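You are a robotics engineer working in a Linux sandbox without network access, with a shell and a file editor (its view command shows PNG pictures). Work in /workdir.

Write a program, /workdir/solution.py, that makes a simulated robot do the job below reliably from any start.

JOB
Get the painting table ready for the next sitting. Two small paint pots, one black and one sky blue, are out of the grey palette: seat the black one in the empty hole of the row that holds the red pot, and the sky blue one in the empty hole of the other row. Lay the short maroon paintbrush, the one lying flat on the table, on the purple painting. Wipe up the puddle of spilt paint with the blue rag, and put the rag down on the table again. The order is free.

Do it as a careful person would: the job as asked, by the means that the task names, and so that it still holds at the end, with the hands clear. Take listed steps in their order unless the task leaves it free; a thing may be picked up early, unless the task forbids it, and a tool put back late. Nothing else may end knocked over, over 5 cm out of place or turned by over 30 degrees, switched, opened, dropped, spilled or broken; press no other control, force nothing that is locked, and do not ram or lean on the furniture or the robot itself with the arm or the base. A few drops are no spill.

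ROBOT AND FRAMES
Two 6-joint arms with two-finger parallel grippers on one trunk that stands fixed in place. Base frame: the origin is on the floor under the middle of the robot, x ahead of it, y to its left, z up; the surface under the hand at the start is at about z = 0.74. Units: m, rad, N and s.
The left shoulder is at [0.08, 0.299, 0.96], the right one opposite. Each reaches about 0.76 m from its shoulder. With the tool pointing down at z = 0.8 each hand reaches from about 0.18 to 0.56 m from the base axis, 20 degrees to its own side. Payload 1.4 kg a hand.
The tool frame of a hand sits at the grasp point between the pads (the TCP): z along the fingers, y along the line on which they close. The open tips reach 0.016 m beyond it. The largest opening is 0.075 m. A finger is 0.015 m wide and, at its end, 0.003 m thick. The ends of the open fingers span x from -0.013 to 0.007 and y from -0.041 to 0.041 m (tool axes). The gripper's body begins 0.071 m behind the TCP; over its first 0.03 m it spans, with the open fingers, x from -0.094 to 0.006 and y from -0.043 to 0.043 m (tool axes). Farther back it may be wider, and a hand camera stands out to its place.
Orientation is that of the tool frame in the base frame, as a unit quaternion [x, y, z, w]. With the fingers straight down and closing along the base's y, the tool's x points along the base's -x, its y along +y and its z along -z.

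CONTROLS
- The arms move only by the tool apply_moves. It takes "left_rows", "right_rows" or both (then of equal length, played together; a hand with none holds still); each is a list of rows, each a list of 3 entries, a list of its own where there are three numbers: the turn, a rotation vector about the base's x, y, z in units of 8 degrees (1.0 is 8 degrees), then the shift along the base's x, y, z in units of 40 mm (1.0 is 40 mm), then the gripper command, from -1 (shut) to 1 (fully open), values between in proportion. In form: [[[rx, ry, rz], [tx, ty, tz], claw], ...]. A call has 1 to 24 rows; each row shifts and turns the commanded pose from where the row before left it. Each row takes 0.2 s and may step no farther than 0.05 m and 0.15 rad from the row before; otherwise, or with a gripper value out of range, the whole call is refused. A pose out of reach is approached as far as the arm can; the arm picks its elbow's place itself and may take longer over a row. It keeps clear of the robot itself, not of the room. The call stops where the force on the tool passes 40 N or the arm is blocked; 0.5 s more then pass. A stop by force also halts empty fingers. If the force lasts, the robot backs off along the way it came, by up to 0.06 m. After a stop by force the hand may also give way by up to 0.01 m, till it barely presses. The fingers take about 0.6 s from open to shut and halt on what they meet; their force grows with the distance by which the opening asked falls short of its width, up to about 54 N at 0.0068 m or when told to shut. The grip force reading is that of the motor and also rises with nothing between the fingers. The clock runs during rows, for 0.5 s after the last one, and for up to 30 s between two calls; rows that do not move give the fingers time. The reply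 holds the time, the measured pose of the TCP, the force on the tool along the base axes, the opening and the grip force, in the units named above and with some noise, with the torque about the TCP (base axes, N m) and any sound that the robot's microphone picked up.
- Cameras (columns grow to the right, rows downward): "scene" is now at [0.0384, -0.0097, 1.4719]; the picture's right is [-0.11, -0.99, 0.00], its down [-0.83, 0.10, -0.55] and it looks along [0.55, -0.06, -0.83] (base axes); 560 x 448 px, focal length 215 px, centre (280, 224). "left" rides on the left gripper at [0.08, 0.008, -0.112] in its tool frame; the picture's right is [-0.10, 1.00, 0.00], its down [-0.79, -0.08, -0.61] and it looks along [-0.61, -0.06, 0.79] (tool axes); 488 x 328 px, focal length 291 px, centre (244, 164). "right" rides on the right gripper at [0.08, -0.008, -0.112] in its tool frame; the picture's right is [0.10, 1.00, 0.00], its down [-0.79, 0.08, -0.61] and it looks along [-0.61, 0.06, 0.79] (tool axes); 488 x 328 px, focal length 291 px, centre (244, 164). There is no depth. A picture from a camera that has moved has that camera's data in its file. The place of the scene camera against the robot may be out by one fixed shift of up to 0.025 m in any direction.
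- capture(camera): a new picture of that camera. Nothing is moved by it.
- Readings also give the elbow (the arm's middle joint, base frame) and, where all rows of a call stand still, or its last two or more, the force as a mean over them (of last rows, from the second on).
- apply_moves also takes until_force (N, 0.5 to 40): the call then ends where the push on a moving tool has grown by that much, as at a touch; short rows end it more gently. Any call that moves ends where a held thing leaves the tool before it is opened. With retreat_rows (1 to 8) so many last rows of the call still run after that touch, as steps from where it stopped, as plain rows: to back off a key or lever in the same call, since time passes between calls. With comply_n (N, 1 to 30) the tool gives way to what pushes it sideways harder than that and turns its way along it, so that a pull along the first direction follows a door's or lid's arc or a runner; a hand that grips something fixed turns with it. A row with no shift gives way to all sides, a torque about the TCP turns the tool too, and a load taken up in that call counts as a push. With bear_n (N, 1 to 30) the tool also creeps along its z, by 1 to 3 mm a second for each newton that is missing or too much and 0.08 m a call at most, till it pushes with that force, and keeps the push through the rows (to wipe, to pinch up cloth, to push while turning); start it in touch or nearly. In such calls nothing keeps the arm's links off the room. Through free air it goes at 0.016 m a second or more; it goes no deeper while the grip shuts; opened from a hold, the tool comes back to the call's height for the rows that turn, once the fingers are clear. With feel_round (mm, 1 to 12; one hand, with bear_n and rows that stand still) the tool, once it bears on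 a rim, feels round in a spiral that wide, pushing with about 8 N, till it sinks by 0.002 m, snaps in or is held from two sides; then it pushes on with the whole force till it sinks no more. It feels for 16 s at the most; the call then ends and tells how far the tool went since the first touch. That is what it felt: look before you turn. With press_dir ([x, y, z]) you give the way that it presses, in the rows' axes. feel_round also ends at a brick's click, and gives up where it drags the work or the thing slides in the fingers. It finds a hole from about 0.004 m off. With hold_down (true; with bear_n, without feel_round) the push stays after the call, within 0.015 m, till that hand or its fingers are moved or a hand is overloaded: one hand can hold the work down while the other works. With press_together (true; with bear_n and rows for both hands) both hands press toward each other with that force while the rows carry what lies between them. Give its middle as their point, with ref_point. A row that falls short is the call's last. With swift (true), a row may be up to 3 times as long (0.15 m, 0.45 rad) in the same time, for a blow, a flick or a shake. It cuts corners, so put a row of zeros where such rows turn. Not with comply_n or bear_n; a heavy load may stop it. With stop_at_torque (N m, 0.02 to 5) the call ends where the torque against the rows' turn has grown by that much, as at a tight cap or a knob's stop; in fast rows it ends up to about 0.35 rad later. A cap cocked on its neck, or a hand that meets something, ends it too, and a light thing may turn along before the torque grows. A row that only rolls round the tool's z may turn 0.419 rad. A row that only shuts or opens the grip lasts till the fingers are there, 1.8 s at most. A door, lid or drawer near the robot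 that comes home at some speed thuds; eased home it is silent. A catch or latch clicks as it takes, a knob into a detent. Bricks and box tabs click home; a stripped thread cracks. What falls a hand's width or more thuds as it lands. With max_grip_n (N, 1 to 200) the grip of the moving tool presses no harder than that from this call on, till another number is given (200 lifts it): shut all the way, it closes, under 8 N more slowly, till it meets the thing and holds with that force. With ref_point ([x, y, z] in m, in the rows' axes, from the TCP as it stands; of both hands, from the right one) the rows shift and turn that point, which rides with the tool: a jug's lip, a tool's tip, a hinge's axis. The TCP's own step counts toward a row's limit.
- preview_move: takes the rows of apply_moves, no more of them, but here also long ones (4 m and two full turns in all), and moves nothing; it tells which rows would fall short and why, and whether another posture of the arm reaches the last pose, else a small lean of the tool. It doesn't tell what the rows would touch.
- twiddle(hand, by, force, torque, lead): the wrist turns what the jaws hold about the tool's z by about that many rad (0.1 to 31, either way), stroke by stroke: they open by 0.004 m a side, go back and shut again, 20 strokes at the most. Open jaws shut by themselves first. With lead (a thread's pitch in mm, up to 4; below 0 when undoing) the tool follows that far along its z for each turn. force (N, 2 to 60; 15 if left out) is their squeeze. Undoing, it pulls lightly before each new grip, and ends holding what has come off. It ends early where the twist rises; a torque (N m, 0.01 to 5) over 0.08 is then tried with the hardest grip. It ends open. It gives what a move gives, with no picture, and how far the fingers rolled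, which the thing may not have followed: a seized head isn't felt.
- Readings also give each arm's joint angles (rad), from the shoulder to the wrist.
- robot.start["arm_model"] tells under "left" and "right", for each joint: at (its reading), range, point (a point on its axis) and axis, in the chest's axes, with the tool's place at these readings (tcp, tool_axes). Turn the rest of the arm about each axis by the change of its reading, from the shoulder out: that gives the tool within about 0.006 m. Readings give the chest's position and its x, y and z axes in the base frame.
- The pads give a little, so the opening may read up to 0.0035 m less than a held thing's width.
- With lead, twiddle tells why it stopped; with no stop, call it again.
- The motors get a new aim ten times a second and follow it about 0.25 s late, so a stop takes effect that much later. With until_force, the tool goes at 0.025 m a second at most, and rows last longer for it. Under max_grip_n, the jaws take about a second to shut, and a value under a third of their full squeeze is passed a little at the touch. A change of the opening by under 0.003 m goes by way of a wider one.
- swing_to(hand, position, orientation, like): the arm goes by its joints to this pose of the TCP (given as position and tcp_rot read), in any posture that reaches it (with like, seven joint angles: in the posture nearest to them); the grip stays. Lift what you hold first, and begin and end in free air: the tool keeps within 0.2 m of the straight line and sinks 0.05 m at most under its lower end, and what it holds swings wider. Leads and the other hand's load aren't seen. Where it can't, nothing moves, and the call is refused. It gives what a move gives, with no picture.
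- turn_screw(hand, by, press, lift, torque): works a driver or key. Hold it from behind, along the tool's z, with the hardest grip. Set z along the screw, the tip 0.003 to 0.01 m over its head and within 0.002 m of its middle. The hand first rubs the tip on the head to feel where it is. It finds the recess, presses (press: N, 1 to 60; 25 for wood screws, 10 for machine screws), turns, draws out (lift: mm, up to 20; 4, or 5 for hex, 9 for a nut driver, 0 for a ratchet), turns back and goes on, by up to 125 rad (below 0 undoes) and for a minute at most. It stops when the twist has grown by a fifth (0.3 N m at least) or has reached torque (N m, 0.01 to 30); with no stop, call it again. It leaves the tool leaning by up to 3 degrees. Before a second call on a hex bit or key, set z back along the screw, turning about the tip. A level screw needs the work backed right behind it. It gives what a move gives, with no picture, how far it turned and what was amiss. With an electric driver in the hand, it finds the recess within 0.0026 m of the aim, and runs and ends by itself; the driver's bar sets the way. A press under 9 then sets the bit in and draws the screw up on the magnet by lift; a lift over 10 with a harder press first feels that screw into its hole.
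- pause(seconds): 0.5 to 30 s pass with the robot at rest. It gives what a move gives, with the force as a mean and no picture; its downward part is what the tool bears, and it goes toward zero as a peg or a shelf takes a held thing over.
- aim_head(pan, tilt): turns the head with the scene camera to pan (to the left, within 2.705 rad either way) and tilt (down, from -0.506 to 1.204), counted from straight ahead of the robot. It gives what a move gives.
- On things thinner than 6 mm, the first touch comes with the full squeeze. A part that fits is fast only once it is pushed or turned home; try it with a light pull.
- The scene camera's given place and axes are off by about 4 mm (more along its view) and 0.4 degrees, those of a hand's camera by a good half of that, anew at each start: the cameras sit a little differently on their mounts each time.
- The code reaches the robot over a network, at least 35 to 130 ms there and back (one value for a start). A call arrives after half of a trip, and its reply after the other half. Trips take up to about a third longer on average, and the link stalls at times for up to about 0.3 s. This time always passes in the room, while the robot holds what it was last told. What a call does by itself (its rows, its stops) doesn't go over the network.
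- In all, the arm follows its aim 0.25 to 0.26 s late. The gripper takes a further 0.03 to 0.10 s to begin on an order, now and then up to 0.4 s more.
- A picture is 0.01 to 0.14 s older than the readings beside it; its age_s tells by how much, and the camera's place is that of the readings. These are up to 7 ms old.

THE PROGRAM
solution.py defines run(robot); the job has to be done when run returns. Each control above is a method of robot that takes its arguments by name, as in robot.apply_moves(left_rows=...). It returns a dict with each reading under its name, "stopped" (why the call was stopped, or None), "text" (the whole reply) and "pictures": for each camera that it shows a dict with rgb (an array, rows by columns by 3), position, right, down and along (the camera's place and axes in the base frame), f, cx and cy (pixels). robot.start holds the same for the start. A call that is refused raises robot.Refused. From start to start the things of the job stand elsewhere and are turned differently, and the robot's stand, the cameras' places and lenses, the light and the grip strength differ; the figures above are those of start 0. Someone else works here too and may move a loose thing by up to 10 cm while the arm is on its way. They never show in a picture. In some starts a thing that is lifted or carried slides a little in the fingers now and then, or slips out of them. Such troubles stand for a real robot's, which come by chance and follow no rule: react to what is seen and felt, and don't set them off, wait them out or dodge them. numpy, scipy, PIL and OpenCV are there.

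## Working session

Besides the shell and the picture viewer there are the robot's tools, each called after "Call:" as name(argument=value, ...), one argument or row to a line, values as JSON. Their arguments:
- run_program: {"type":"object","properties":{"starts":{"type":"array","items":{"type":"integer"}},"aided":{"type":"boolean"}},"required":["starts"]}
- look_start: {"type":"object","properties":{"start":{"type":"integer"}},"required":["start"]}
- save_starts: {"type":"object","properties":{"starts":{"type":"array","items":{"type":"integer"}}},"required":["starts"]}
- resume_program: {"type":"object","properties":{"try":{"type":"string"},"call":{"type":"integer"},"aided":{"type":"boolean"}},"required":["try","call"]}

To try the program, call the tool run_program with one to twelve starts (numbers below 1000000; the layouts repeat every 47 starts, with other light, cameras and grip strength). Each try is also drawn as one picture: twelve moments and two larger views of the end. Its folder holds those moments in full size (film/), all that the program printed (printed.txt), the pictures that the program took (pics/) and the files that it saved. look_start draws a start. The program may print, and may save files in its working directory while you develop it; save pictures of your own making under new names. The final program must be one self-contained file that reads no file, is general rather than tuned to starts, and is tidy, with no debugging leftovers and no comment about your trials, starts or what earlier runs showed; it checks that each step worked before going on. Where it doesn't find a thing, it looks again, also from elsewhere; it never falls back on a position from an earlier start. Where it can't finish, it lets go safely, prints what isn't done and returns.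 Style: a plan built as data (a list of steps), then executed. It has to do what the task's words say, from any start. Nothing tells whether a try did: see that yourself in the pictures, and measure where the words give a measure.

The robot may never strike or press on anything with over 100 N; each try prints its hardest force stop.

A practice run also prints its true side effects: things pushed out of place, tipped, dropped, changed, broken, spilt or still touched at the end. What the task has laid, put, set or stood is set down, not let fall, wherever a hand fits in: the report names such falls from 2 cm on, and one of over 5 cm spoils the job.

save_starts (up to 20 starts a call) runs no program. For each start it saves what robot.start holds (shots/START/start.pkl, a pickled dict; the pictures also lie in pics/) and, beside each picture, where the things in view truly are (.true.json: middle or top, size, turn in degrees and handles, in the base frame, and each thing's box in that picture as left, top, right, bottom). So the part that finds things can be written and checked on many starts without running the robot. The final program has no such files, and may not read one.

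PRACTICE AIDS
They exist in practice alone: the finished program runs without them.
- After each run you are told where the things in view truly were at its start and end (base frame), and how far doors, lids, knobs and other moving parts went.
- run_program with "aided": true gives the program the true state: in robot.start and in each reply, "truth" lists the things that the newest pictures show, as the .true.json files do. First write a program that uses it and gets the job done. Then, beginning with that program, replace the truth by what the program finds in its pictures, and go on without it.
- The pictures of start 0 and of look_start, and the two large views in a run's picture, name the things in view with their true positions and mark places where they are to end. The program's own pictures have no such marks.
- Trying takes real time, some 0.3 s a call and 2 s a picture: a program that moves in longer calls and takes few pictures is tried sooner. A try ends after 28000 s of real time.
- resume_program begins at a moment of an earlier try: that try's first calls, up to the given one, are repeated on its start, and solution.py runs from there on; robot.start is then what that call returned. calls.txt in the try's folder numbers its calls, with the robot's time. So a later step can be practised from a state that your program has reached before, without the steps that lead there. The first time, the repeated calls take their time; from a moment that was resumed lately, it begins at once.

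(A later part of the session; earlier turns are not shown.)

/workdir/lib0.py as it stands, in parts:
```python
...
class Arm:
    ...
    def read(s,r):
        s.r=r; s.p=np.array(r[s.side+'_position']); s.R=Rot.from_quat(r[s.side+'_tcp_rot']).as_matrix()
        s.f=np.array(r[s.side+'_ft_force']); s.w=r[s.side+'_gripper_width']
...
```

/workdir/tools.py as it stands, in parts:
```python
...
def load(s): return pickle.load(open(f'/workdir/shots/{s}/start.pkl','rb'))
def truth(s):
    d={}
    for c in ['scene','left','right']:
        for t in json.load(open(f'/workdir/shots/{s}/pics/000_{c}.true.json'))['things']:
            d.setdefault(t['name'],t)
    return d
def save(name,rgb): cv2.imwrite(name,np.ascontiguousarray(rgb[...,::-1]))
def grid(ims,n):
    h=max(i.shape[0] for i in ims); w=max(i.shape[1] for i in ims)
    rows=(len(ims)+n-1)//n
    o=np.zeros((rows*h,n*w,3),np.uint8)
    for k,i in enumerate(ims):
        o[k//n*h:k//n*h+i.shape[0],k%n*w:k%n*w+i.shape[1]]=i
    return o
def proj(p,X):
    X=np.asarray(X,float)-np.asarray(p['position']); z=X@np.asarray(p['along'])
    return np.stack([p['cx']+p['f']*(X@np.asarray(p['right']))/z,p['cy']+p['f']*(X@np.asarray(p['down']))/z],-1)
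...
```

View /workdir/tmp/s0.png

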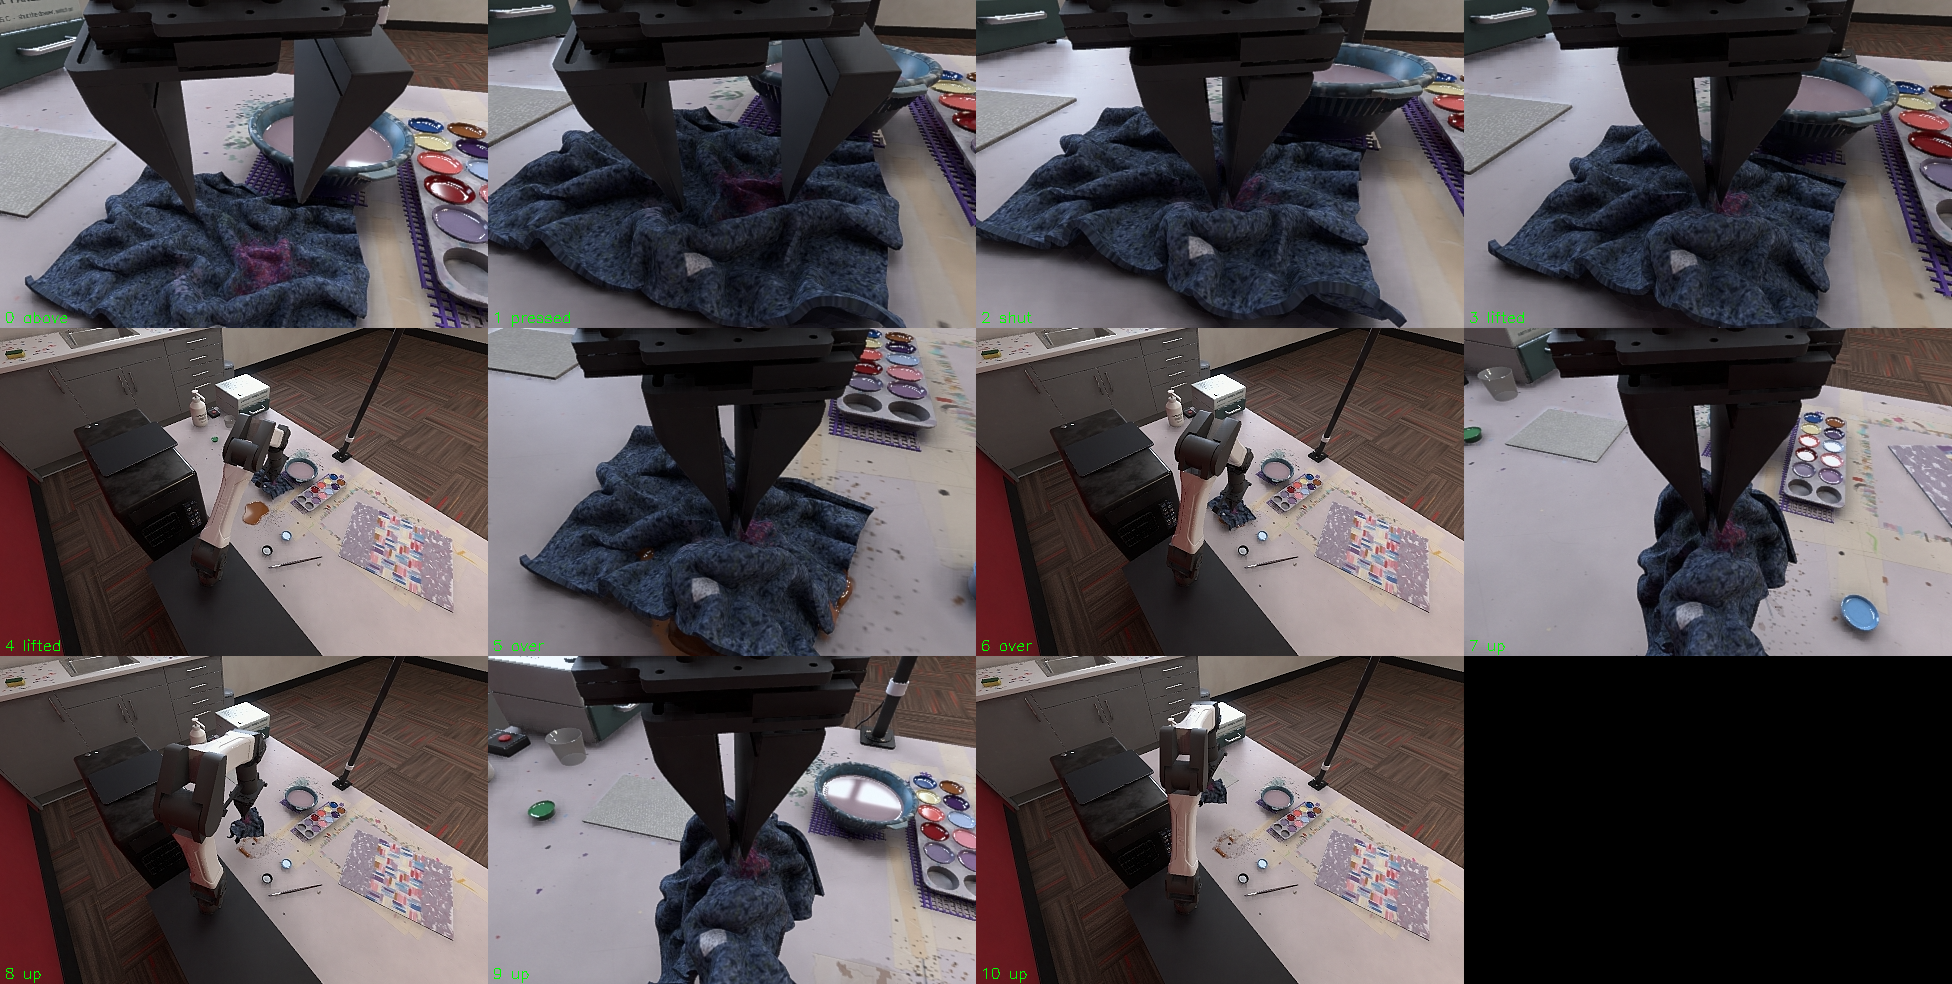

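View /workdir/tmp/s1.png

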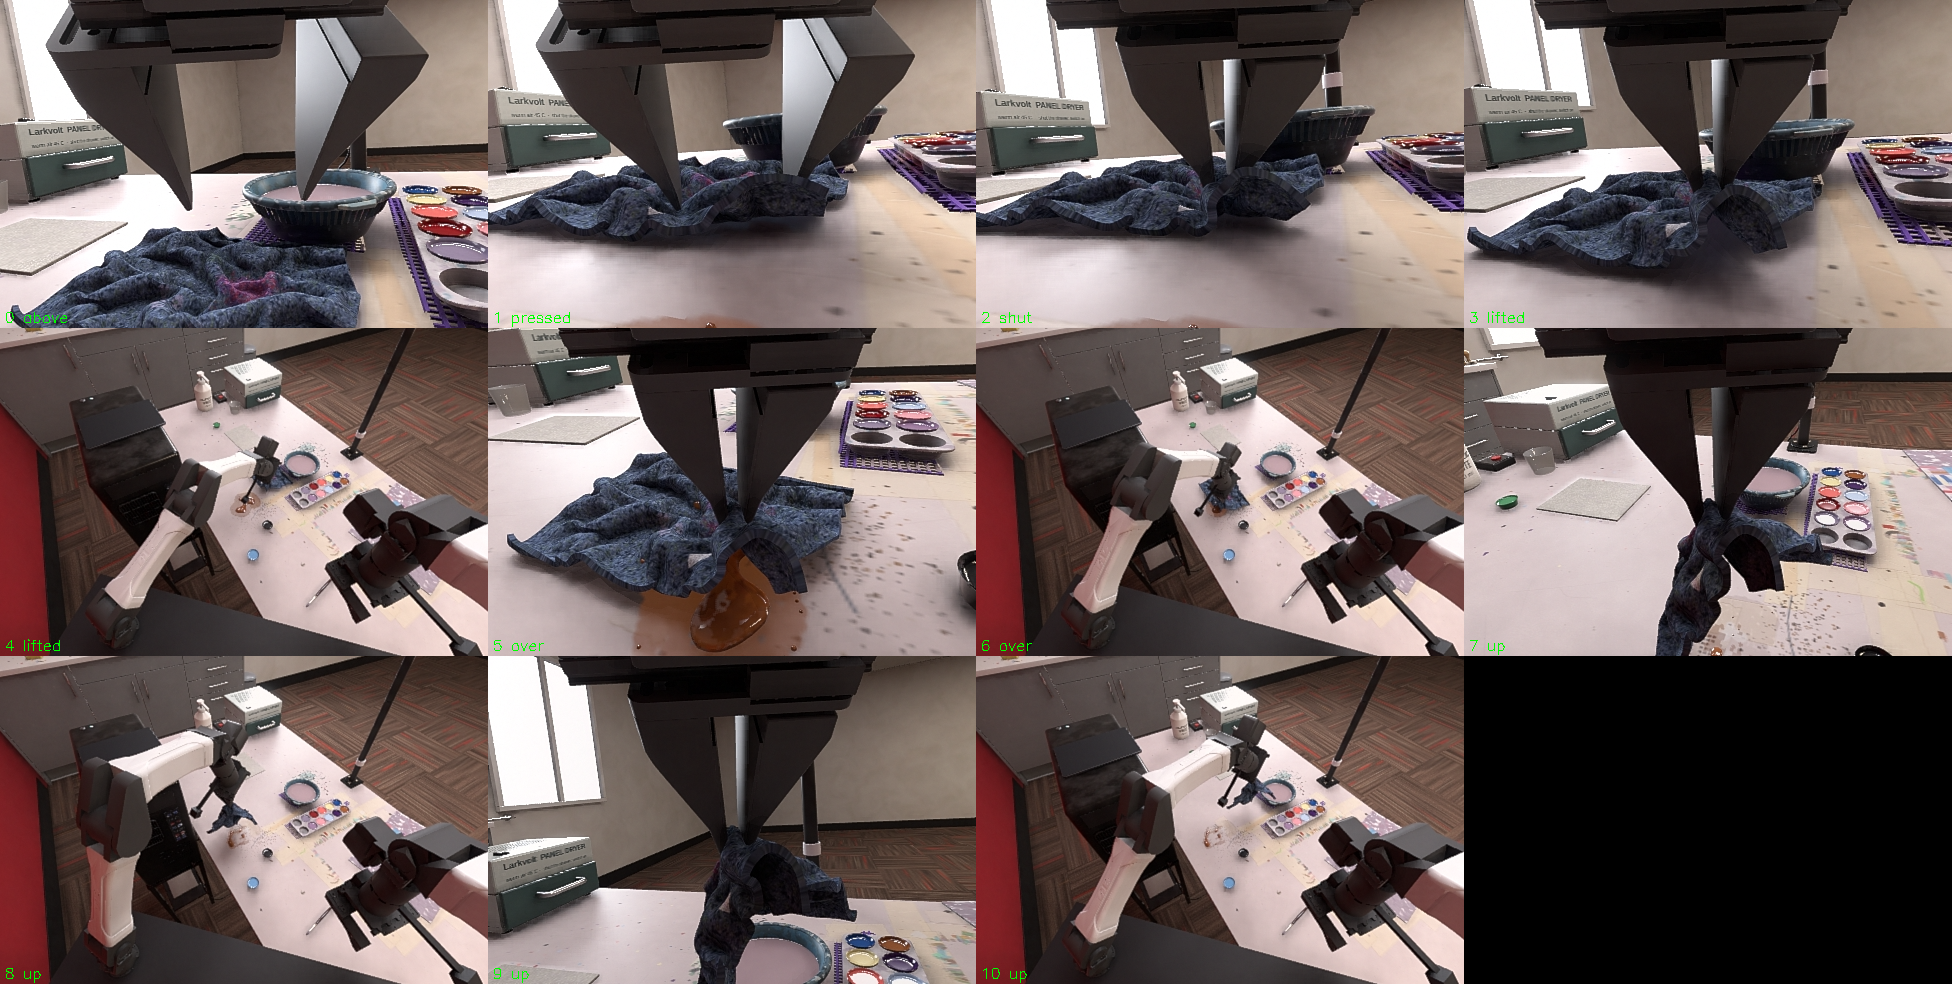

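```bash
cd /workdir; mkdir -p src; cat > src/a_geom.py <<'E'
"""Gets the painting table ready: seats two pots, lays the brush on the painting, wipes up the spill."""
import copy
import itertools
import math
from dataclasses import dataclass

import cv2
import numpy as np
from scipy import ndimage
from scipy.optimize import minimize
from scipy.spatial.transform import Rotation

# Sizes of the things (m); heights are above the table.
TABLE_Z = 0.74
POT_RIM, POT_FOOT, POT_HEIGHT = 0.019, 0.015, 0.015
CELL_PITCH, HOLE_RADIUS = 0.042, 0.0185
PALETTE_SIZE, PALETTE_TOP, SEATED_RIM = (0.256, 0.089), 0.015, 0.0185
BRUSH_LENGTH, BRUSH_THICKNESS = 0.2, 0.009
PAINTING_SIZE, PAINTING_TOP = (0.349, 0.283), 0.004

# The robot: places in the tool frame, and the plate that carries both arms in the base frame.
MAX_OPENING = 0.075
FINGERTIP = np.array([0.006, 0.0, 0.016])
HAND_CAMERA = np.array([0.08, 0.0, -0.112])
PLATE_LOW, PLATE_HIGH = np.array([-0.08, -0.42, 0.87]), np.array([0.15, 0.42, 0.9])

UP = np.array([0.0, 0.0, 1.0])


class Trouble(Exception):
    """A step did not come out as planned."""


# ---------------------------------------------------------------- geometry

def turn(vector):
    return Rotation.from_rotvec(vector).as_matrix()


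def turn_between(start, end):
    return Rotation.from_matrix(end @ start.T).as_rotvec()


def about(axis, angle):
    c, s = math.cos(angle), math.sin(angle)
    return np.array({"x": [[1, 0, 0], [0, c, -s], [0, s, c]],
                     "y": [[c, 0, s], [0, 1, 0], [-s, 0, c]],
                     "z": [[c, -s, 0], [s, c, 0], [0, 0, 1]]}[axis])


def heading_of(vector):
    return math.atan2(vector[1], vector[0])


def towards(heading):
    return np.array([math.cos(heading), math.sin(heading), 0.0])


def flat(vector):
    return np.asarray(vector) * [1.0, 1.0, 0.0]


def at_height(point, height):
    return np.array([point[0], point[1], TABLE_Z + height])


def length(vector):
    return float(np.linalg.norm(vector))


def unit(vectors):
    return vectors / (np.linalg.norm(vectors, axis=-1, keepdims=True) + 1e-12)


def circle(count):
    angles = np.arange(count) * 2 * math.pi / count
    return np.stack([np.cos(angles), np.sin(angles), np.zeros(count)], axis=1)


def tool_axes(heading, tilt=0.0, lean=0.0):
    """Fingers down, tilted forward along the heading and leaning to its left."""
    return about("z", heading) @ about("x", lean) @ about("y", math.pi - tilt)


class Chain:
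    """Kinematics of one arm. Joints: heading, shoulder, elbow, wrist pitch, wrist swing, roll."""

    LOW = np.array([-2.5, -1.4, 0.35, -1.2, -1.4, -1.95])
    HIGH = np.array([2.5, 1.95, 2.7, 1.74, 1.4, 1.95])

    def __init__(self, model, chest):
        points, axes = np.array(model["point"]) + chest, np.array(model["axis"])
        centre = points[5] + axes[5] * ((points[4] - points[5]) @ axes[5])
        self.base = np.array([points[0, 0], points[0, 1], points[1, 2]])
        self.offset = length(flat(points[1] - points[0]))
        self.upper, self.fore = length(points[3] - points[1]), length(points[4] - points[3])
        self.neck = length(centre - points[4])
        self.hand = np.array(model["tool_axes"]) @ (np.array(model["tcp"]) + chest - centre)

    def links(self, joints):
        """Shoulder, elbow, wrist, wrist centre and TCP, and the tool's axes."""
        out, slopes = towards(joints[0]), np.cumsum(joints[1:4])
        points = [self.base + self.offset * out]
        for size, slope in zip((self.upper, self.fore, self.neck), slopes):
            points.append(points[-1] + size * (math.sin(slope) * out + math.cos(slope) * UP))
        axes = about("z", joints[0]) @ about("y", slopes[2]) @ about("x", joints[4]) @ about("z", joints[5])
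        return points + [points[-1] + axes @ self.hand], axes

    def pose(self, joints):
        points, axes = self.links(joints)
        return points[-1], axes

    def joints(self, position, axes):
        """Joint angles for a pose; the elbow is straight where the pose is too far."""
        centre = position - axes @ self.hand - self.base
        heading = heading_of(centre)
        local = about("z", -heading) @ axes
        slope = math.atan2(local[0, 2], local[2, 2]) % (2 * math.pi)
        swing, roll = -math.asin(np.clip(local[1, 2], -1, 1)), math.atan2(local[1, 0], local[1, 1])
        out = length(centre[:2]) - self.offset - self.neck * math.sin(slope)
        up = centre[2] - self.neck * math.cos(slope)
        bend = (out ** 2 + up ** 2 - self.upper ** 2 - self.fore ** 2) / (2 * self.upper * self.fore)
        elbow = math.acos(np.clip(bend, -1, 1))
        shoulder = math.atan2(out, up) - math.atan2(self.fore * math.sin(elbow),
                                                    self.upper + self.fore * math.cos(elbow))
        return np.array([heading, shoulder, elbow, slope - shoulder - elbow, swing, roll])

    def reaches(self, position, axes):
        """Whether the pose is within the joints' ranges, with the hand clear of the plate and the table."""
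        joints = self.joints(position, axes)
        if (joints < self.LOW).any() or (joints > self.HIGH).any():
            return False
        body = position + np.array([HAND_CAMERA, (0.04, 0, -0.13), (0, 0.045, -0.08), (0, -0.045, -0.08),
                                    (-0.08, 0.04, -0.085), (-0.08, -0.04, -0.085), (-0.044, 0, -0.16),
                                    (0, 0, -0.01)]) @ axes.T
        from_plate = np.linalg.norm(body - np.clip(body, PLATE_LOW, PLATE_HIGH), axis=1)
        under_plate = (body[:, 0] < PLATE_HIGH[0] + 0.03) & (body[:, 2] < PLATE_HIGH[2])
        return from_plate.min() > 0.035 and not under_plate.any() and body[:-1, 2].min() > TABLE_Z + 0.036
E
cat > src/b_view.py <<'E'


# ---------------------------------------------------------------- pictures

def sample(image, pixels):
    """Values at fractional pixels; nan outside the image."""
    spots = (np.asarray(pixels) - 0.5).astype(np.float32).reshape(-1, 2)
    count = len(spots)
    spots = np.pad(spots, ((0, -count % 256), (0, 0))).reshape(-1, 256, 2)
    values = cv2.remap(image, spots, None, cv2.INTER_LINEAR, borderValue=(math.nan,) * 4)
    return values.reshape(-1, *image.shape[2:])[:count].reshape(*np.shape(pixels)[:-1], *image.shape[2:])


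def blur(image, sigma):
    return cv2.GaussianBlur(image, (0, 0), sigma)


def disc(radius):
    return cv2.getStructuringElement(cv2.MORPH_ELLIPSE, (2 * round(radius) + 1,) * 2)


def opponent(tone):
    """Brightness, red against green, and yellow against blue."""
    red, green, blue = np.moveaxis(tone, -1, 0)
    return np.stack([(red + green + blue) / 3, red - green, (red + green) / 2 - blue], axis=-1)


def blackness(tone):
    return np.clip((0.8 - tone.max(axis=-1)) / 0.55, 0, 1)


def blueness(tone):
    red, green, blue = np.moveaxis(tone, -1, 0)
    return np.clip(np.minimum(blue - red, 2.5 * (green - red)) / (blue + 0.15) / 0.3, 0, 1) * (blue > 0.5)


def redness(tone):
    red, green, blue = np.moveaxis(tone, -1, 0)
    return (red - np.maximum(green, blue)) / (red + 0.1)


def brownness(tone):
    red, green, blue = np.moveaxis(tone, -1, 0)
    return np.minimum(red - blue, 3 * np.minimum(red - green, green - blue)) / (red + 0.15)


def is_table(tone):
    return (tone.min(axis=-1) > 0.55) & (np.ptp(tone, axis=-1) < 0.2 * tone.max(axis=-1))


class View:
    """A picture, in tones that make the table white, with its camera's pose."""

    def __init__(self, picture):
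        self.rgb = np.asarray(picture["rgb"], np.float32)
        self.origin = np.array(picture["position"], float)
        self.axes = Rotation.from_matrix(np.array([picture[k] for k in ("right", "down", "along")]).T).as_matrix()
        self.f, self.centre = picture["f"], np.array([picture["cx"], picture["cy"]])
        self.hidden = np.zeros(self.rgb.shape[:2], np.uint8)
        self.tone = None

    def balance(self):
        """Takes the commonest bright colour on the table's plane for white."""
        rows, columns = np.mgrid[0:self.rgb.shape[0]:3, 0:self.rgb.shape[1]:3]
        spots = self.on_level(np.stack([columns, rows], axis=-1), 0)
        colours = self.rgb[::3, ::3]
        useful = (np.linalg.norm(spots[..., :2] - [0.5, 0], axis=-1) < 0.55) & (self.hidden[::3, ::3] == 0)
        colours = colours[useful] if useful.sum() > 200 else colours.reshape(-1, 3)
        low, high = np.percentile(colours.min(axis=1), [60, 92])
        bright = colours[(colours.min(axis=1) >= low) & (colours.min(axis=1) <= high)]
        self.tone = self.rgb / np.maximum(np.median(bright, axis=0), 20)

    def depth(self, points):
        return (np.asarray(points) - self.origin) @ self.axes[:, 2]

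    def project(self, points):
        local = (np.asarray(points) - self.origin) @ self.axes
        return self.centre + self.f * local[..., :2] / np.maximum(local[..., 2:], 1e-3)

    def on_level(self, pixels, height):
        slopes = (np.asarray(pixels) - self.centre) / self.f
        rays = slopes @ self.axes[:, :2].T + self.axes[:, 2]
        return self.origin + rays * (TABLE_Z + height - self.origin[2]) / np.minimum(rays[..., 2:], -1e-3)

    def hide_hull(self, points, margin):
        """Marks what lies behind a convex body as hidden; the margin is in pixels."""
        hull = cv2.convexHull(np.clip(self.project(points), -4000, 4000).astype(np.int32))
        cv2.fillConvexPoly(self.hidden, hull, 1)
        cv2.polylines(self.hidden, [hull], True, 1, 2 * margin + 1)

    def seen(self, image=None):
        """The tones (or another image of the same size), nan where hidden."""
        return np.where(self.hidden[..., None] > 0, np.float32("nan"), self.tone if image is None else image)

    def moved(self, rotation, shift, pivot):
        other = copy.copy(self)
        other.origin, other.axes = pivot + rotation @ (self.origin - pivot) + shift, rotation @ self.axes
        return other


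class TopView:
    """A level plane as a view shows it, laid out square to the base frame; nan where unseen."""

    def __init__(self, view, middle, half, step, height=0.0):
        self.step, self.height = step, height
        self.corner = np.asarray(middle[:2]) - half
        columns, rows = np.meshgrid(*(np.arange(round(2 * h / step)) + 0.5 for h in np.broadcast_to(half, 2)))
        self.points = self.place(np.stack([columns, rows], axis=-1))
        image = view.seen()
        per_step = view.f * step / length(at_height(middle, height) - view.origin)
        if per_step > 1.5:
            image = blur(image, per_step / 3)
        self.tone = sample(image, view.project(self.points))
        self.seen = np.isfinite(self.tone[..., 0])

    def place(self, pixels):
        xy = self.corner + np.asarray(pixels) * self.step
        return np.concatenate([xy, np.full(xy.shape[:-1] + (1,), TABLE_Z + self.height)], axis=-1)

    def pixel(self, points):
        return (np.asarray(points)[..., :2] - self.corner) / self.step

    def near(self, point, radius):
        return np.linalg.norm(flat(self.points - point), axis=-1) < radius

    def turned(self, image, heading):
        """The image with that heading along its rows, and the places of its pixels."""
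        count = round(math.hypot(*image.shape[:2]))
        middle = np.array(image.shape[1::-1]) / 2
        spin = about("z", heading)[:2, :2]
        shift = middle - spin @ np.full(2, count / 2 - 0.5) - 0.5
        result = cv2.warpAffine(image, np.c_[spin, shift], (count, count), flags=cv2.INTER_LINEAR | cv2.WARP_INVERSE_MAP,
                                borderValue=(math.nan,) * 4)
        return result, lambda row, column: self.place(spin @ [column, row] + shift + 0.5)


def peak(image):
    row, column = np.unravel_index(np.argmax(image), image.shape)
    return float(image[row, column]), row, column


def largest_patch(mask):
    labels, count = ndimage.label(mask)
    return labels == 1 + np.argmax(np.bincount(labels.ravel())[1:]) if count else labels > 0


def hull_of(mask):
    filled = np.zeros(mask.shape, np.uint8)
    if mask.any():
        cv2.fillConvexPoly(filled, cv2.convexHull(cv2.findNonZero(mask.astype(np.uint8))), 1)
    return filled > 0


def grown(mask, radius):
    """The mask widened by so many pixels, or narrowed where they are below zero."""
    return (cv2.dilate if radius > 0 else cv2.erode)(mask.astype(np.uint8), disc(abs(radius))) > 0


def fit_edges(image, outline, start, spread, reaches, mean=None):
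    """Fits a model to the edges of an image (nan where hidden).

    outline(values) gives pixels and their outward normals. The values are drawn to their mean as the spread
    tells. Returns the values, and for each point whether it is in sight and whether it lies on an edge.
    """
    values = np.array(start, float)
    mean = values.copy() if mean is None else mean
    for reach in reaches:
        pixels, normals = outline(values)
        steps = np.arange(-reach - 0.75, reach + 0.76, 0.25)
        profiles = sample(image, pixels[:, None] + steps[:, None] * normals[:, None])
        in_sight = np.isfinite(profiles).all(axis=(1, 2))
        slopes = np.nan_to_num(np.linalg.norm(profiles[:, 6:] - profiles[:, :-6], axis=-1))
        steps = steps[3:-3]
        crests = np.zeros_like(slopes)
        crests[:, 1:-1] = slopes[:, 1:-1] * (slopes[:, 1:-1] >= slopes[:, 2:]) * (slopes[:, 1:-1] >= slopes[:, :-2])
        best = np.argmax(np.sqrt(crests) * np.exp(-0.5 * (steps / (0.7 * reach)) ** 2), axis=1)
        strength = np.clip(crests[np.arange(len(best)), best] / 0.1, 0, 1) * in_sight
        found = steps[best]
        nudges = np.diag(spread) * 0.02
        jacobian = np.stack([((outline(values + d)[0] - pixels) * normals).sum(axis=1) / 0.02 for d in nudges], axis=1)
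        change = np.zeros(len(values))
        for width in (reach, reach / 2, reach / 4, reach / 5):
            weights = strength / (1 + ((found - jacobian @ change) / max(width, 0.6)) ** 2) ** 2 / max(reach / 2, 1) ** 2
            change = np.linalg.solve(jacobian.T @ (jacobian * weights[:, None]) + np.eye(len(values)),
                                     jacobian.T @ (weights * found) + (mean - values) / spread)
        values = values + change * spread
    return values, in_sight, (abs(found - jacobian @ change) < 1.0) & (strength > 0.3)


def edge_image(view):
    """Colours for finding edges, without the small glints."""
    dull = cv2.morphologyEx(view.tone, cv2.MORPH_OPEN, np.ones((3, 3), np.uint8))
    return view.seen(blur(opponent(dull) * np.float32([1, 1.5, 1.5]), 0.6))


def rings_outline(view, centres, radii, spokes):
    """Pixels and outward normals of circles; the spokes are unit vectors in their plane."""
    points = np.asarray(centres)[:, None] + np.asarray(radii)[:, None, None] * spokes
    pixels = view.project(points)
    along = unit(np.roll(pixels, -1, axis=1) - np.roll(pixels, 1, axis=1))
    return pixels.reshape(-1, 2), (along[..., ::-1] * [-1, 1]).reshape(-1, 2)
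E
cat > src/c_find.py <<'E'


# ---------------------------------------------------------------- finding things

CELLS = np.array([((i - 2.5) * CELL_PITCH, j * CELL_PITCH, 0) for i in range(6) for j in (-0.5, 0.5)])
LANDS = np.array([((i - 2) * CELL_PITCH, j * 0.039, 0) for i in range(5) for j in (-1, 0, 1)]
                 + [(i * 0.122, j * 0.037, 0) for i in (-1, 1) for j in (-1, 0, 1)])


@dataclass
class Palette:
    middle: np.ndarray
    heading: float
    empty: list
    red: int
    spots: np.ndarray
    looks: np.ndarray

    def place(self, local):
        return self.middle + np.asarray(local) @ about("z", self.heading).T

    def cell(self, index, height=PALETTE_TOP):
        return self.place(CELLS[index] + height * UP)

    def covers(self, points, margin):
        local = (points - self.middle) @ about("z", self.heading)
        return (abs(local[..., :2]) < np.array(PALETTE_SIZE) / 2 + margin).all(axis=-1)


@dataclass
class Bar:
    """Something long and flat: a middle, the heading of its long side, and its length and width."""
    middle: np.ndarray
    heading: float
    size: tuple

    def ends(self):
        return self.middle + np.outer([-0.5, 0.5], towards(self.heading)) * self.size[0]

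    def margin(self, points):
        """How far the points lie inside the edges."""
        local = (np.asarray(points) - self.middle) @ about("z", self.heading)
        return (np.array(self.size) / 2 - abs(local[..., :2])).min(axis=-1)


def work_area(view, step, height=0.0):
    """The top view of all that the arms can reach, and where the table is in it."""
    top = TopView(view, (0.55, 0.0), np.array([0.45, 0.8]), step, height)
    bare = grown(grown(is_table(np.nan_to_num(top.tone)), -0.012 / step), 0.012 / step)
    labels, count = ndimage.label(bare)
    sizes = np.bincount(labels.ravel()) * step ** 2
    sizes[0] = 0
    top.table = hull_of(sizes[labels] > 0.02)
    return top


def find_palette(view):
    """Two rows of six round cells that stand out from an even grey land between them."""
    top = work_area(view, 0.002, SEATED_RIM)
    colours = opponent(top.tone)
    cells = blur(colours, 0.005 / top.step)
    vivid = np.nan_to_num(np.hypot(cells[..., 1], cells[..., 2])) * top.table
    rows, columns = np.nonzero((vivid == ndimage.maximum_filter(vivid, 15)) & (vivid > 0.2))
    order = np.argsort(-vivid[rows, columns])[:25]
    seeds = top.place(np.stack([columns[order], rows[order]], axis=1) + 0.5)

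    def score(poses):
        spin = np.exp(1j * poses[:, 2:])

        def look(image, local):
            xy = poses[:, :1] + 1j * poses[:, 1:2] + spin * (local[:, 0] + 1j * local[:, 1])
            return sample(image, top.pixel(np.stack([xy.real, xy.imag], axis=-1)))

        land = look(colours, LANDS)
        grey = np.median(np.nan_to_num(land), axis=1, keepdims=True)
        uneven = np.nan_to_num(np.linalg.norm(land - grey, axis=-1), nan=0.3).clip(0, 0.3).mean(axis=1)
        contrast = np.nan_to_num(np.linalg.norm(look(cells, CELLS) - grey, axis=-1)).clip(0, 0.45)
        return np.sqrt(contrast * 0.45).mean(axis=1) - 1.5 * uneven - np.hypot(grey[:, 0, 1], grey[:, 0, 2])

    poses = np.array([[*(seed - about("z", heading) @ cell)[:2], heading] for heading in np.arange(0, 2 * math.pi, 0.05)
                      for seed in seeds for cell in CELLS[::2]])
    if not len(poses):
        return None
    scale = np.array([0.003, 0.003, 0.03])
    fits = [minimize(lambda v: -score(v[None] * scale)[0], pose / scale, method="Nelder-Mead",
                     options={"initial_simplex": pose / scale + np.r_[np.eye(3), [[0, 0, 0]]], "xatol": 0.05})
            for pose in poses[np.argsort(-score(poses))[:8]]]
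    best = min(fits, key=lambda fit: fit.fun)
    x, y, heading = best.x * scale
    spots = np.array([(a, b, SEATED_RIM - 0.001) for a in np.arange(-0.138, 0.139, 0.006)
                      for b in np.arange(-0.048, 0.049, 0.006)])
    palette = Palette(at_height((x, y), 0), heading, [], 0, spots, None)
    palette.looks = sample(colours, top.pixel(palette.place(spots)))
    inside = sample(top.tone, top.pixel(palette.place(CELLS[:, None] + 0.011 * circle(12))))
    if -best.fun < 0.12 or np.isnan(inside).any():
        return None
    tones = np.median(inside, axis=1)
    land = np.nanmedian(sample(top.tone, top.pixel(palette.place(LANDS))), axis=0)
    palette.red = int(np.argmax(redness(tones)))
    palette.empty = [i for i, tone in enumerate(tones / land) if is_empty_hole(tone)]
    palette.score = -best.fun
    palette.tones = tones / land
    return palette if redness(tones[palette.red]) > 0.4 else None


def is_empty_hole(tone):
    """The tone, relative to the palette's land, is a darker shade of the same grey."""
    return 0.4 < tone.mean() < 0.9 and tone[2] - tone[1] < 0.03 and np.ptp(tone) < 0.13


def ring_response(top, feature):
    """How well a pot's rim at each place shows the feature all round, and the ground beside it does not."""
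    image = np.nan_to_num(feature).astype(np.float32)
    rows, columns = image.shape

    def around(source, radius, spoke):
        shift = np.float32([[1, 0, -radius * spoke[0] / top.step], [0, 1, -radius * spoke[1] / top.step]])
        return cv2.warpAffine(source, shift, (columns, rows))

    rim = np.array([np.maximum.reduce([around(image, r, s) for r in (0.012, 0.0145, 0.017)]) for s in circle(16)])
    ground = np.array([around(image, 0.027, s) for s in circle(16)])
    return np.sort(rim - ground, axis=0)[3:12].mean(axis=0) + 0.3 * (rim - ground).mean(axis=0)


def find_pot(top, colour, allowed):
    """The middle of the rim of the pot with that colour."""
    response = blur(ring_response(top, colour(top.tone)), 0.0015 / top.step)
    score, row, column = peak(response * (allowed & top.seen))
    top.score = score
    return top.place(np.array([column, row]) + 0.5) if score > 0.3 else None


def find_brush(top, allowed, headings=np.arange(0, math.pi, 0.03)):
    """A thin dark line with brighter ground on both sides; its size is the length that shows."""
    light = np.where(allowed, blur(top.tone.mean(axis=-1), 0.0012 / top.step), np.float32("nan"))
    side, run = round(0.009 / top.step), round(0.85 * BRUSH_LENGTH / top.step)
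    best = (0,)
    for heading in headings:
        image, place = top.turned(light, heading)
        ground = np.minimum(np.roll(image, side, axis=0), np.roll(image, -side, axis=0))
        ridge = np.nan_to_num(((ground - image) / np.maximum(ground, 0.5)).clip(-0.1, 0.35) * (ground > 0.4))
        score, row, column = peak(cv2.blur(ridge, (run, 1)))
        if score > best[0]:
            best = (score, heading, place(row, column))
    top.score = best[0]
    if best[0] < 0.1:
        return None
    heading, middle = best[1:]
    along = np.arange(-0.17, 0.17, top.step)
    across = np.arange(-0.012, 0.0121, 0.001)
    for _ in range(2):
        axes = about("z", heading)
        strip = sample(light, top.pixel(middle + along[:, None, None] * axes[:, 0] + across[:, None] * axes[:, 1]))
        ground = np.minimum(strip[:, :3].mean(axis=1), strip[:, -3:].mean(axis=1))[:, None]
        dark = np.nan_to_num((ground - strip) / np.maximum(ground, 0.5))[:, 5:-5]
        on = largest_patch(ndimage.binary_closing(dark.max(axis=1) > 0.13, np.ones(round(0.025 / top.step))))
        weights = (dark[on] - 0.08).clip(0, 0.25)
        if on.sum() * top.step < 0.06:
            return None
        offsets = weights @ across[5:-5] / (weights.sum(axis=1) + 1e-6)
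        centre = (along[on][0] + along[on][-1]) / 2
        slope, offset = np.polyfit(along[on] - centre, offsets, 1, w=weights.max(axis=1))
        middle, heading = middle + axes @ [centre, offset, 0], heading + slope
    return Bar(middle, heading, (on.sum() * top.step, BRUSH_THICKNESS))


def find_painting(top):
    """The rectangle of the painting's size that holds most of what is purple or patterned."""
    colours = np.nan_to_num(opponent(top.tone))
    red, green, blue = np.moveaxis(top.tone, -1, 0)
    purple = blur((np.minimum(red, blue) - green) / (green + 0.1), 1.0)
    pattern = blur(np.linalg.norm(colours - blur(colours, 2.0), axis=-1), 1.5)
    painted = np.maximum(purple / 0.05, pattern / 0.05 - 0.3).clip(0, 1) * (blur(colours[..., 0], 2.0) > 0.6)
    evidence = np.where(top.table, painted - 0.45, -0.45).astype(np.float32) * top.seen
    box = tuple(round(s / top.step) for s in PAINTING_SIZE)
    best = (0,)
    for heading in np.arange(0, math.pi, 0.025):
        image, place = top.turned(evidence, heading)
        score, row, column = peak(cv2.blur(np.nan_to_num(image), box))
        if score > best[0]:
            best = (score, heading, place(row, column))
    top.score = best[0]
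    top.painted = painted
    return Bar(best[2], best[1], PAINTING_SIZE) if best[0] > 0.25 else None


def rag_mask(top):
    """The largest broad patch of dark blue."""
    red, green, blue = np.moveaxis(np.nan_to_num(blur(top.tone, 0.002 / top.step)), -1, 0)
    denim = (blue < 0.8) & (blue > 1.2 * red + 0.01) & (blue - green > 0.6 * (green - red)) & (green > 0.95 * red)
    solid = ndimage.binary_fill_holes(grown(grown(denim, 0.006 / top.step), -0.006 / top.step))
    return largest_patch(grown(grown(solid, -0.017 / top.step), 0.017 / top.step))


def paint_mask(top):
    """Wet brown paint."""
    tone = np.nan_to_num(top.tone)
    return (brownness(tone) > 0.2) & (tone[..., 0] > 0.45)


def find_puddle(top, allowed):
    """The places within the largest outline of wet paint."""
    paint = paint_mask(top) & allowed
    labels, count = ndimage.label(grown(paint, 0.01 / top.step))
    patches = [hull_of(paint & (labels == i + 1)) for i in range(count)]
    patches = [p for p in patches if is_table(np.nan_to_num(top.tone[grown(p, 8) & ~grown(p, 3)])).mean() > 0.6]
    best = max(patches, key=np.sum, default=None)
    return top.points[best] if best is not None and best.sum() * top.step ** 2 > 0.002 else None
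E
cat > src/d_hide.py <<'E'


def scene_view(reply, chains):
    """The scene camera's picture, with what the robot itself covers hidden."""
    view = View(reply["pictures"]["scene"])
    view.hide_hull(list(itertools.product(*zip(PLATE_LOW, PLATE_HIGH))), 1)
    ball = unit(np.array(list(itertools.product((-1, 0, 1), repeat=3))))
    for side, chain in chains.items():
        position, axes = tool_pose(reply, side)
        (shoulder, elbow, wrist, centre, _), _ = chain.links(chain.joints(position, axes))
        palm = position + axes @ [-0.044, 0, -0.09]
        for a, b, radius in ((shoulder, elbow, 0.05), (elbow, wrist, 0.055), (wrist, centre, 0.06), (centre, palm, 0.06),
                             (palm, position, 0.055), (palm, position + axes @ HAND_CAMERA, 0.025)):
            view.hide_hull(np.r_[a + radius * ball, b + radius * ball], 2)
    view.balance()
    return view


def tool_pose(reply, side):
    return np.array(reply[f"{side}_position"], float), Rotation.from_quat(reply[f"{side}_tcp_rot"]).as_matrix()


def finger_corners(opening, sign):
    """Corners of one finger in the tool frame."""
    corners = np.array([(0.009, 0, 0.016), (0.009, 0.003, 0.015), (0.002, 0, 0.017), (0.009, 0.022, -0.045),
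                        (0.009, 0.025, -0.065), (-0.045, 0, -0.035), (0.009, 0, -0.07)])
    return (corners + [0, opening / 2, 0]) * [1, sign, 1]


def hand_view(reply, side):
    """A hand camera's picture, with what the gripper covers hidden."""
    view = View(reply["pictures"][side])
    position, axes = tool_pose(reply, side)
    for sign in (-1, 1):
        view.hide_hull(position + finger_corners(reply[f"{side}_gripper_width"], sign) @ axes.T, 4)
    view.hide_hull(position + np.array(list(itertools.product((0.009, -0.1), (-0.08, 0.08), (-0.06, -0.075)))) @ axes.T, 4)
    view.balance()
    return view
E
cat > t.py <<'E'
for f in 'a_geom b_view c_find d_hide'.split(): exec(open(f'src/{f}.py').read())
from tools import *
import time,sys
def chains(s): return {k:Chain(s['arm_model'][k],np.array(s['chest position'])) for k in ('left','right')}
ims=[]
for st in list(range(47)):
    s=load(st); t=truth(st); v=scene_view(s,chains(s)); t0=time.time()
    g=lambda k:np.array(t[k].get('centre',t[k].get('top'))) if k in t else np.full(3,np.nan)
    pal=find_palette(v); out=f'{st:2d} '
    e=lambda p,k:'   None   ' if p is None else '%4.0f %4.0f '%tuple((p-g(k))[:2]*1000)
    out+='pal '+e(pal and pal.middle,'paint palette')+(f'{pal.score:.2f} {pal.red} {pal.empty}' if pal else '')
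    top=work_area(v,.002,POT_HEIGHT); ok=top.table&~(pal.covers(top.points,0.0) if pal else False)
    for n,c in (('black',blackness),('sky blue',blueness)):
        p=find_pot(top,c,ok); out+=' |'+n[:3]+e(p,n+' paint pot')+'%.2f'%top.score
    top=work_area(v,.003,0.004); pa=find_painting(top); out+=' |pnt'+e(pa and pa.middle,'painted canvas panel')+'%.2f'%top.score
    top=work_area(v,.0025,0.004); b=find_brush(top,top.table); out+=' |br'+e(b and b.middle,'short maroon paintbrush')+'%.2f'%top.score+(' %.2f'%b.size[0] if b else '')
    r=rag_mask(top); out+=' |rag'+e(top.points[r].mean(0) if r.any() else None,'paint rag')+'%.3f'%(r.sum()*top.step**2)
    pu=find_puddle(top,top.table&~(pal.covers(top.points,0.01) if pal else False)); out+=' |pud '+('None' if pu is None else '%s %.4f'%((about('z',-np.radians(t['painting table']['yaw']-180))@(pu.mean(0)-g('paint rag')))[:2].round(2),len(pu)*top.step**2))
    print(out,'%.1fs'%(time.time()-t0))
    if st in (1,3,4,9,10,16):
        im=(np.nan_to_num(top.tone)*180).clip(0,255).astype(np.uint8); im[~top.table]//=2; im[r,1]+=60
        if pu is not None: 
            px=top.pixel(pu).astype(int); im[px[:,1],px[:,0],2]=255
        if b: cv2.line(im,*[tuple(x) for x in top.pixel(b.ends()).astype(int).tolist()],(0,255,0),1)
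        if pa: cv2.polylines(im,[top.pixel(pa.middle+np.array([[1,1,0],[1,-1,0],[-1,-1,0],[-1,1,0]])*[.349/2,.283/2,0]@about('z',pa.heading).T).astype(np.int32)],True,(255,0,0))
        ims.append(im.transpose(1,0,2)[::-1,::-1])
save('tmp/a.png',grid(ims,3))
E
python3 t.py 2>&1 | grep -v Warn
```

```text
  top=work_area(v,.002,POT_HEIGHT); ok=top.table&~(pal.covers(top.points,0.0) if pal else False)
  pu=find_puddle(top,top.table&~(pal.covers(top.points,0.01) if pal else False)); out+=' |pud '+('None' if pu is None else '%s %.4f'%((about('z',-np.radians(t['painting table']['yaw']-180))@(pu.mean(0)-g('paint rag')))[:2].round(2),len(pu)*top.step**2))
 0 pal  -12  -14 0.19 5 [0, 1] |bla  -2  -11 1.15 |sky  -8  -14 1.13 |pnt   None   0.09 |br -32    2 0.27 0.14 |rag   None   0.000 |pud None 3.7s
 1 pal   -2   12 0.25 5 [0, 1] |bla 170 -264 0.91 |sky  -7   12 0.76 |pnt   None   0.12 |br 345  287 0.19 0.24 |rag  66  -59 0.001 |pud [-0.13 -0.08] 0.0022 4.0s
 2 pal  -18   -2 0.27 6 [10, 11] |bla -15   -2 1.03 |sky -16   -0 0.94 |pnt   None   0.14 |br 325  298 0.21 0.21 |rag  45  -70 0.002 |pud None 4.3s
 3 pal  -60   52 0.23 2 [6, 7] |bla 399  156 1.05 |sky  -3   -9 1.26 |pnt   None   0.11 |br  36  -10 0.24 0.12 |rag   1  -23 0.026 |pud None 3.9s
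 4 pal    None    |bla-116 -419 0.91 |sky  -2   18 1.29 |pnt   None   0.05 |br   2   16 0.26 0.11 |rag   3   16 0.028 |pud None 3.5s
 5 pal  nan  nan 0.27 7 [0, 2, 3] |bla  -4  -18 0.99 |sky 339 -102 1.15 |pnt   None   0.12 |br   2  -17 0.33 0.20 |rag -20  -61 0.016 |pud None 3.4s
 6 pal  -16  -33 0.25 5 [0, 1] |bla -12  -31 1.21 |sky -13  -31 1.12 |pnt   None   0.14 |br 345  215 0.17 0.18 |rag  14  -89 0.010 |pud [-0.18 -0.13] 0.0071 3.4s
 7 pal    8  -22 0.29 5 [0, 1] |bla 114 -385 1.14 |sky   5  -23 1.01 |pnt   None   0.11 |br   9  -15 0.21 0.10 |rag  17  -26 0.028 |pud None 3.5s
 8 pal  nan  nan 0.26 7 [0, 2, 3] |bla -14    6 1.09 |sky 466   58 1.21 |pnt   None   0.12 |br 246  186 0.23 0.24 |rag  30  -61 0.008 |pud [-0.16 -0.11] 0.0020 3.4s
 9 pal  -54   41 0.23 0 [6, 7, 9] |bla   3  -17 1.15 |sky 211 -218 1.25 |pnt   None   0.12 |br  19   -4 0.32 0.16 |rag   4  -18 0.029 |pud None 4.1s
10 pal   -7  -11 0.25 5 [0, 1] |bla  -6  -10 1.25 |sky  -7  -10 0.91 |pnt   None   0.12 |br  38  552 0.21 0.12 |rag  11  -52 0.016 |pud [-0.17 -0.1 ] 0.0086 3.5s
11 pal   -5   -8 0.29 5 [0, 1] |bla  -7   -8 0.93 |sky  -6   -9 1.28 |pnt   None   0.16 |br  -1    2 0.34 0.18 |rag -23  -62 0.013 |pud None 3.5s
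12 pal    None    |bla -18    0 0.98 |sky 333  240 1.03 |pnt   None   0.05 |br -17   -5 0.30 0.13 |rag  -7   -5 0.029 |pud None 3.1s
13 pal  -19   25 0.27 7 [0, 1, 2, 3] |bla   4   -2 1.06 |sky 413 -193 1.20 |pnt   None   0.12 |br 293   89 0.18 0.18 |rag  10  -18 0.025 |pud None 4.0s
14 pal   -4  -12 0.27 5 [0, 1] |bla  -7  -14 1.06 |sky  -1  -11 1.19 |pnt   None   0.13 |br 245  230 0.20 0.24 |rag   None   0.000 |pud None 3.7s
15 pal   -1   14 0.28 6 [10, 11] |bla   1   16 0.90 |sky   2   16 1.14 |pnt   None   0.10 |br   1   23 0.33 0.19 |rag  -2  -24 0.016 |pud None 3.6s
16 pal    None    |bla -16    8 1.07 |sky 328 -298 1.16 |pnt   None   0.13 |br  26   -4 0.24 0.12 |rag   None   0.000 |pud None 3.3s
17 pal  -78  -10 0.22 2 [6, 7, 9] |bla   5  -15 1.20 |sky 425  221 1.17 |pnt   None   0.10 |br  -9  -23 0.17 0.08 |rag  22  -58 0.015 |pud [-0.15 -0.11] 0.0068 3.4s
18 pal    None    |bla 424 -216 0.70 |sky -12   12 1.29 |pnt   None   0.07 |br 358   60 0.18 0.08 |rag  -8    2 0.028 |pud None 3.2s
19 pal  -19    0 0.26 7 [0, 2, 3] |bla  16    2 1.07 |sky 371  220 1.03 |pnt   None   0.14 |br  12    8 0.35 0.19 |rag   None   0.000 |pud None 3.3s
20 pal  -11  -10 0.27 6 [10, 11] |bla -11   -9 1.04 |sky -11  -11 1.27 |pnt   None   0.11 |br -10  -10 0.31 0.20 |rag -16  -36 0.019 |pud None 3.4s
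21 pal  -66   89 0.22 0 [4, 5] |bla  16    1 1.15 |sky  11    1 1.28 |pnt   None   0.12 |br  34   32 0.25 0.12 |rag  20   -4 0.029 |pud [-0.16 -0.08] 0.0089 3.7s
22 pal    None    |bla 401   41 0.82 |sky 248  147 0.89 |pnt   None   0.05 |br   8  -15 0.33 0.20 |rag  17  -25 0.028 |pud None 3.2s
23 pal  nan  nan 0.28 6 [10, 11] |bla  12   18 1.18 |sky   9   14 1.18 |pnt   None   0.13 |br   4   14 0.34 0.22 |rag  73  -51 0.004 |pud None 3.3s
24 pal  -84   97 0.19 11 [4, 6, 7] |bla   1    8 1.08 |sky  -4    6 1.26 |pnt   None   0.09 |br  -1    7 0.33 0.20 |rag  -0  -14 0.022 |pud None 3.4s
25 pal    None    |bla -17   -3 1.05 |sky  21 -351 0.98 |pnt   None   0.11 |br  -0  -33 0.27 0.13 |rag -36  -83 0.004 |pud None 3.4s
26 pal  -54   43 0.23 9 [2, 4, 5] |bla  39 -543 0.92 |sky   0  -17 1.22 |pnt   None   0.11 |br  15    4 0.32 0.15 |rag  -2  -57 0.016 |pud None 3.3s
27 pal    None    |bla  -8  -13 0.76 |sky  -8  -13 1.27 |pnt   None   0.09 |br  -8  -14 0.33 0.20 |rag -23  -90 0.005 |pud None 3.2s
28 pal    None    |bla 506  -28 0.98 |sky   7   -2 1.28 |pnt   None   0.13 |br   8   -4 0.34 0.20 |rag  13  -86 0.005 |pud None 3.4s
29 pal  -14  -12 0.27 6 [10, 11] |bla -14  -10 0.90 |sky -12  -10 1.19 |pnt   None   0.08 |br -46  -21 0.22 0.13 |rag  34  -81 0.005 |pud [-0.16 -0.11] 0.0046 3.0s
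30 pal -101   96 0.21 0 [4, 5, 11] |bla 383 -270 1.00 |sky 390 -129 1.24 |pnt   None   0.11 |br   4   12 0.31 0.15 |rag -27  -39 0.017 |pud None 3.5s
31 pal  nan  nan 0.27 6 [10, 11] |bla  11 -440 1.11 |sky   5  -18 1.05 |pnt   None   0.10 |br 103  312 0.18 0.08 |rag  13  -18 0.028 |pud [-0.15 -0.11] 0.0064 3.5s
32 pal  -17    5 0.27 6 [10, 11] |bla -18   -5 0.81 |sky -12    1 1.22 |pnt   None   0.11 |br  -6    1 0.24 0.12 |rag -17  -83 0.004 |pud None 3.5s
33 pal    None    |bla  -9  -19 1.08 |sky 299  124 1.26 |pnt   None   0.11 |br  25    2 0.26 0.13 |rag   2  -37 0.023 |pud [-0.16 -0.12] 0.0050 4.4s
34 pal  -14   -4 0.30 5 [0, 1] |bla -13   -5 1.13 |sky -15   -4 1.22 |pnt   None   0.12 |br  -2   13 0.31 0.16 |rag  -9  -10 0.028 |pud None 3.5s
35 pal    None    |bla 119 -483 1.12 |sky  13   -8 1.27 |pnt   None   0.08 |br 157   65 0.20 0.08 |rag   6  -46 0.017 |pud None 3.4s
36 pal    None    |bla   8  -15 0.75 |sky   5   -7 1.09 |pnt   None   0.06 |br -14    2 0.21 0.14 |rag  11  -19 0.028 |pud [-0.11 -0.09] 0.0020 4.2s
37 pal  -11    7 0.29 5 [0, 1] |bla  -2    6 1.07 |sky 163  335 0.39 |pnt   None   0.11 |br 350  286 0.21 0.22 |rag   None   0.000 |pud None 4.0s
38 pal  nan  nan 0.28 5 [0, 1] |bla -15   -0 1.07 |sky 194  128 0.96 |pnt   None   0.10 |br -12   -1 0.33 0.20 |rag -14  -30 0.020 |pud None 3.5s
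39 pal    None    |bla -10  -13 0.94 |sky  -6  -14 1.29 |pnt   None   0.08 |br  -6  -10 0.33 0.20 |rag  -3  -17 0.028 |pud [-0.12 -0.11] 0.0022 3.9s
40 pal    None    |bla   0   -5 1.10 |sky  -3   -5 1.26 |pnt   None   0.06 |br   4  -16 0.33 0.16 |rag  -1   -9 0.029 |pud None 4.2s
41 pal  -33   34 0.28 2 [8, 9, 11] |bla -11    7 0.77 |sky -10    8 1.27 |pnt   None   0.12 |br  29   30 0.23 0.11 |rag  -4    3 0.029 |pud None 3.9s
42 pal    None    |bla 429  247 1.07 |sky   5   -1 1.24 |pnt   None   0.08 |br  56  -17 0.19 0.09 |rag   8  -25 0.023 |pud None 3.1s
43 pal    None    |bla 343 -290 0.79 |sky   3  -18 1.27 |pnt   None   0.11 |br  34    6 0.25 0.12 |rag   None   0.000 |pud None 3.2s
44 pal    4  -11 0.26 5 [0, 1] |bla  11  -11 1.11 |sky   7  -10 1.18 |pnt   None   0.12 |br 390  267 0.17 0.24 |rag  34  -63 0.010 |pud [-0.15 -0.1 ] 0.0076 3.7s
45 pal  -26   10 0.28 7 [2, 3] |bla   0  -15 1.26 |sky   1  -19 1.28 |pnt   None   0.14 |br 414  -38 0.24 0.18 |rag -27  -87 0.008 |pud None 3.3s
46 pal   17   12 0.26 5 [0, 1] |bla 255 -193 0.87 |sky 179    7 0.94 |pnt   None   0.10 |br  13   14 0.33 0.20 |rag  13  -61 0.007 |pud None 3.5s
```

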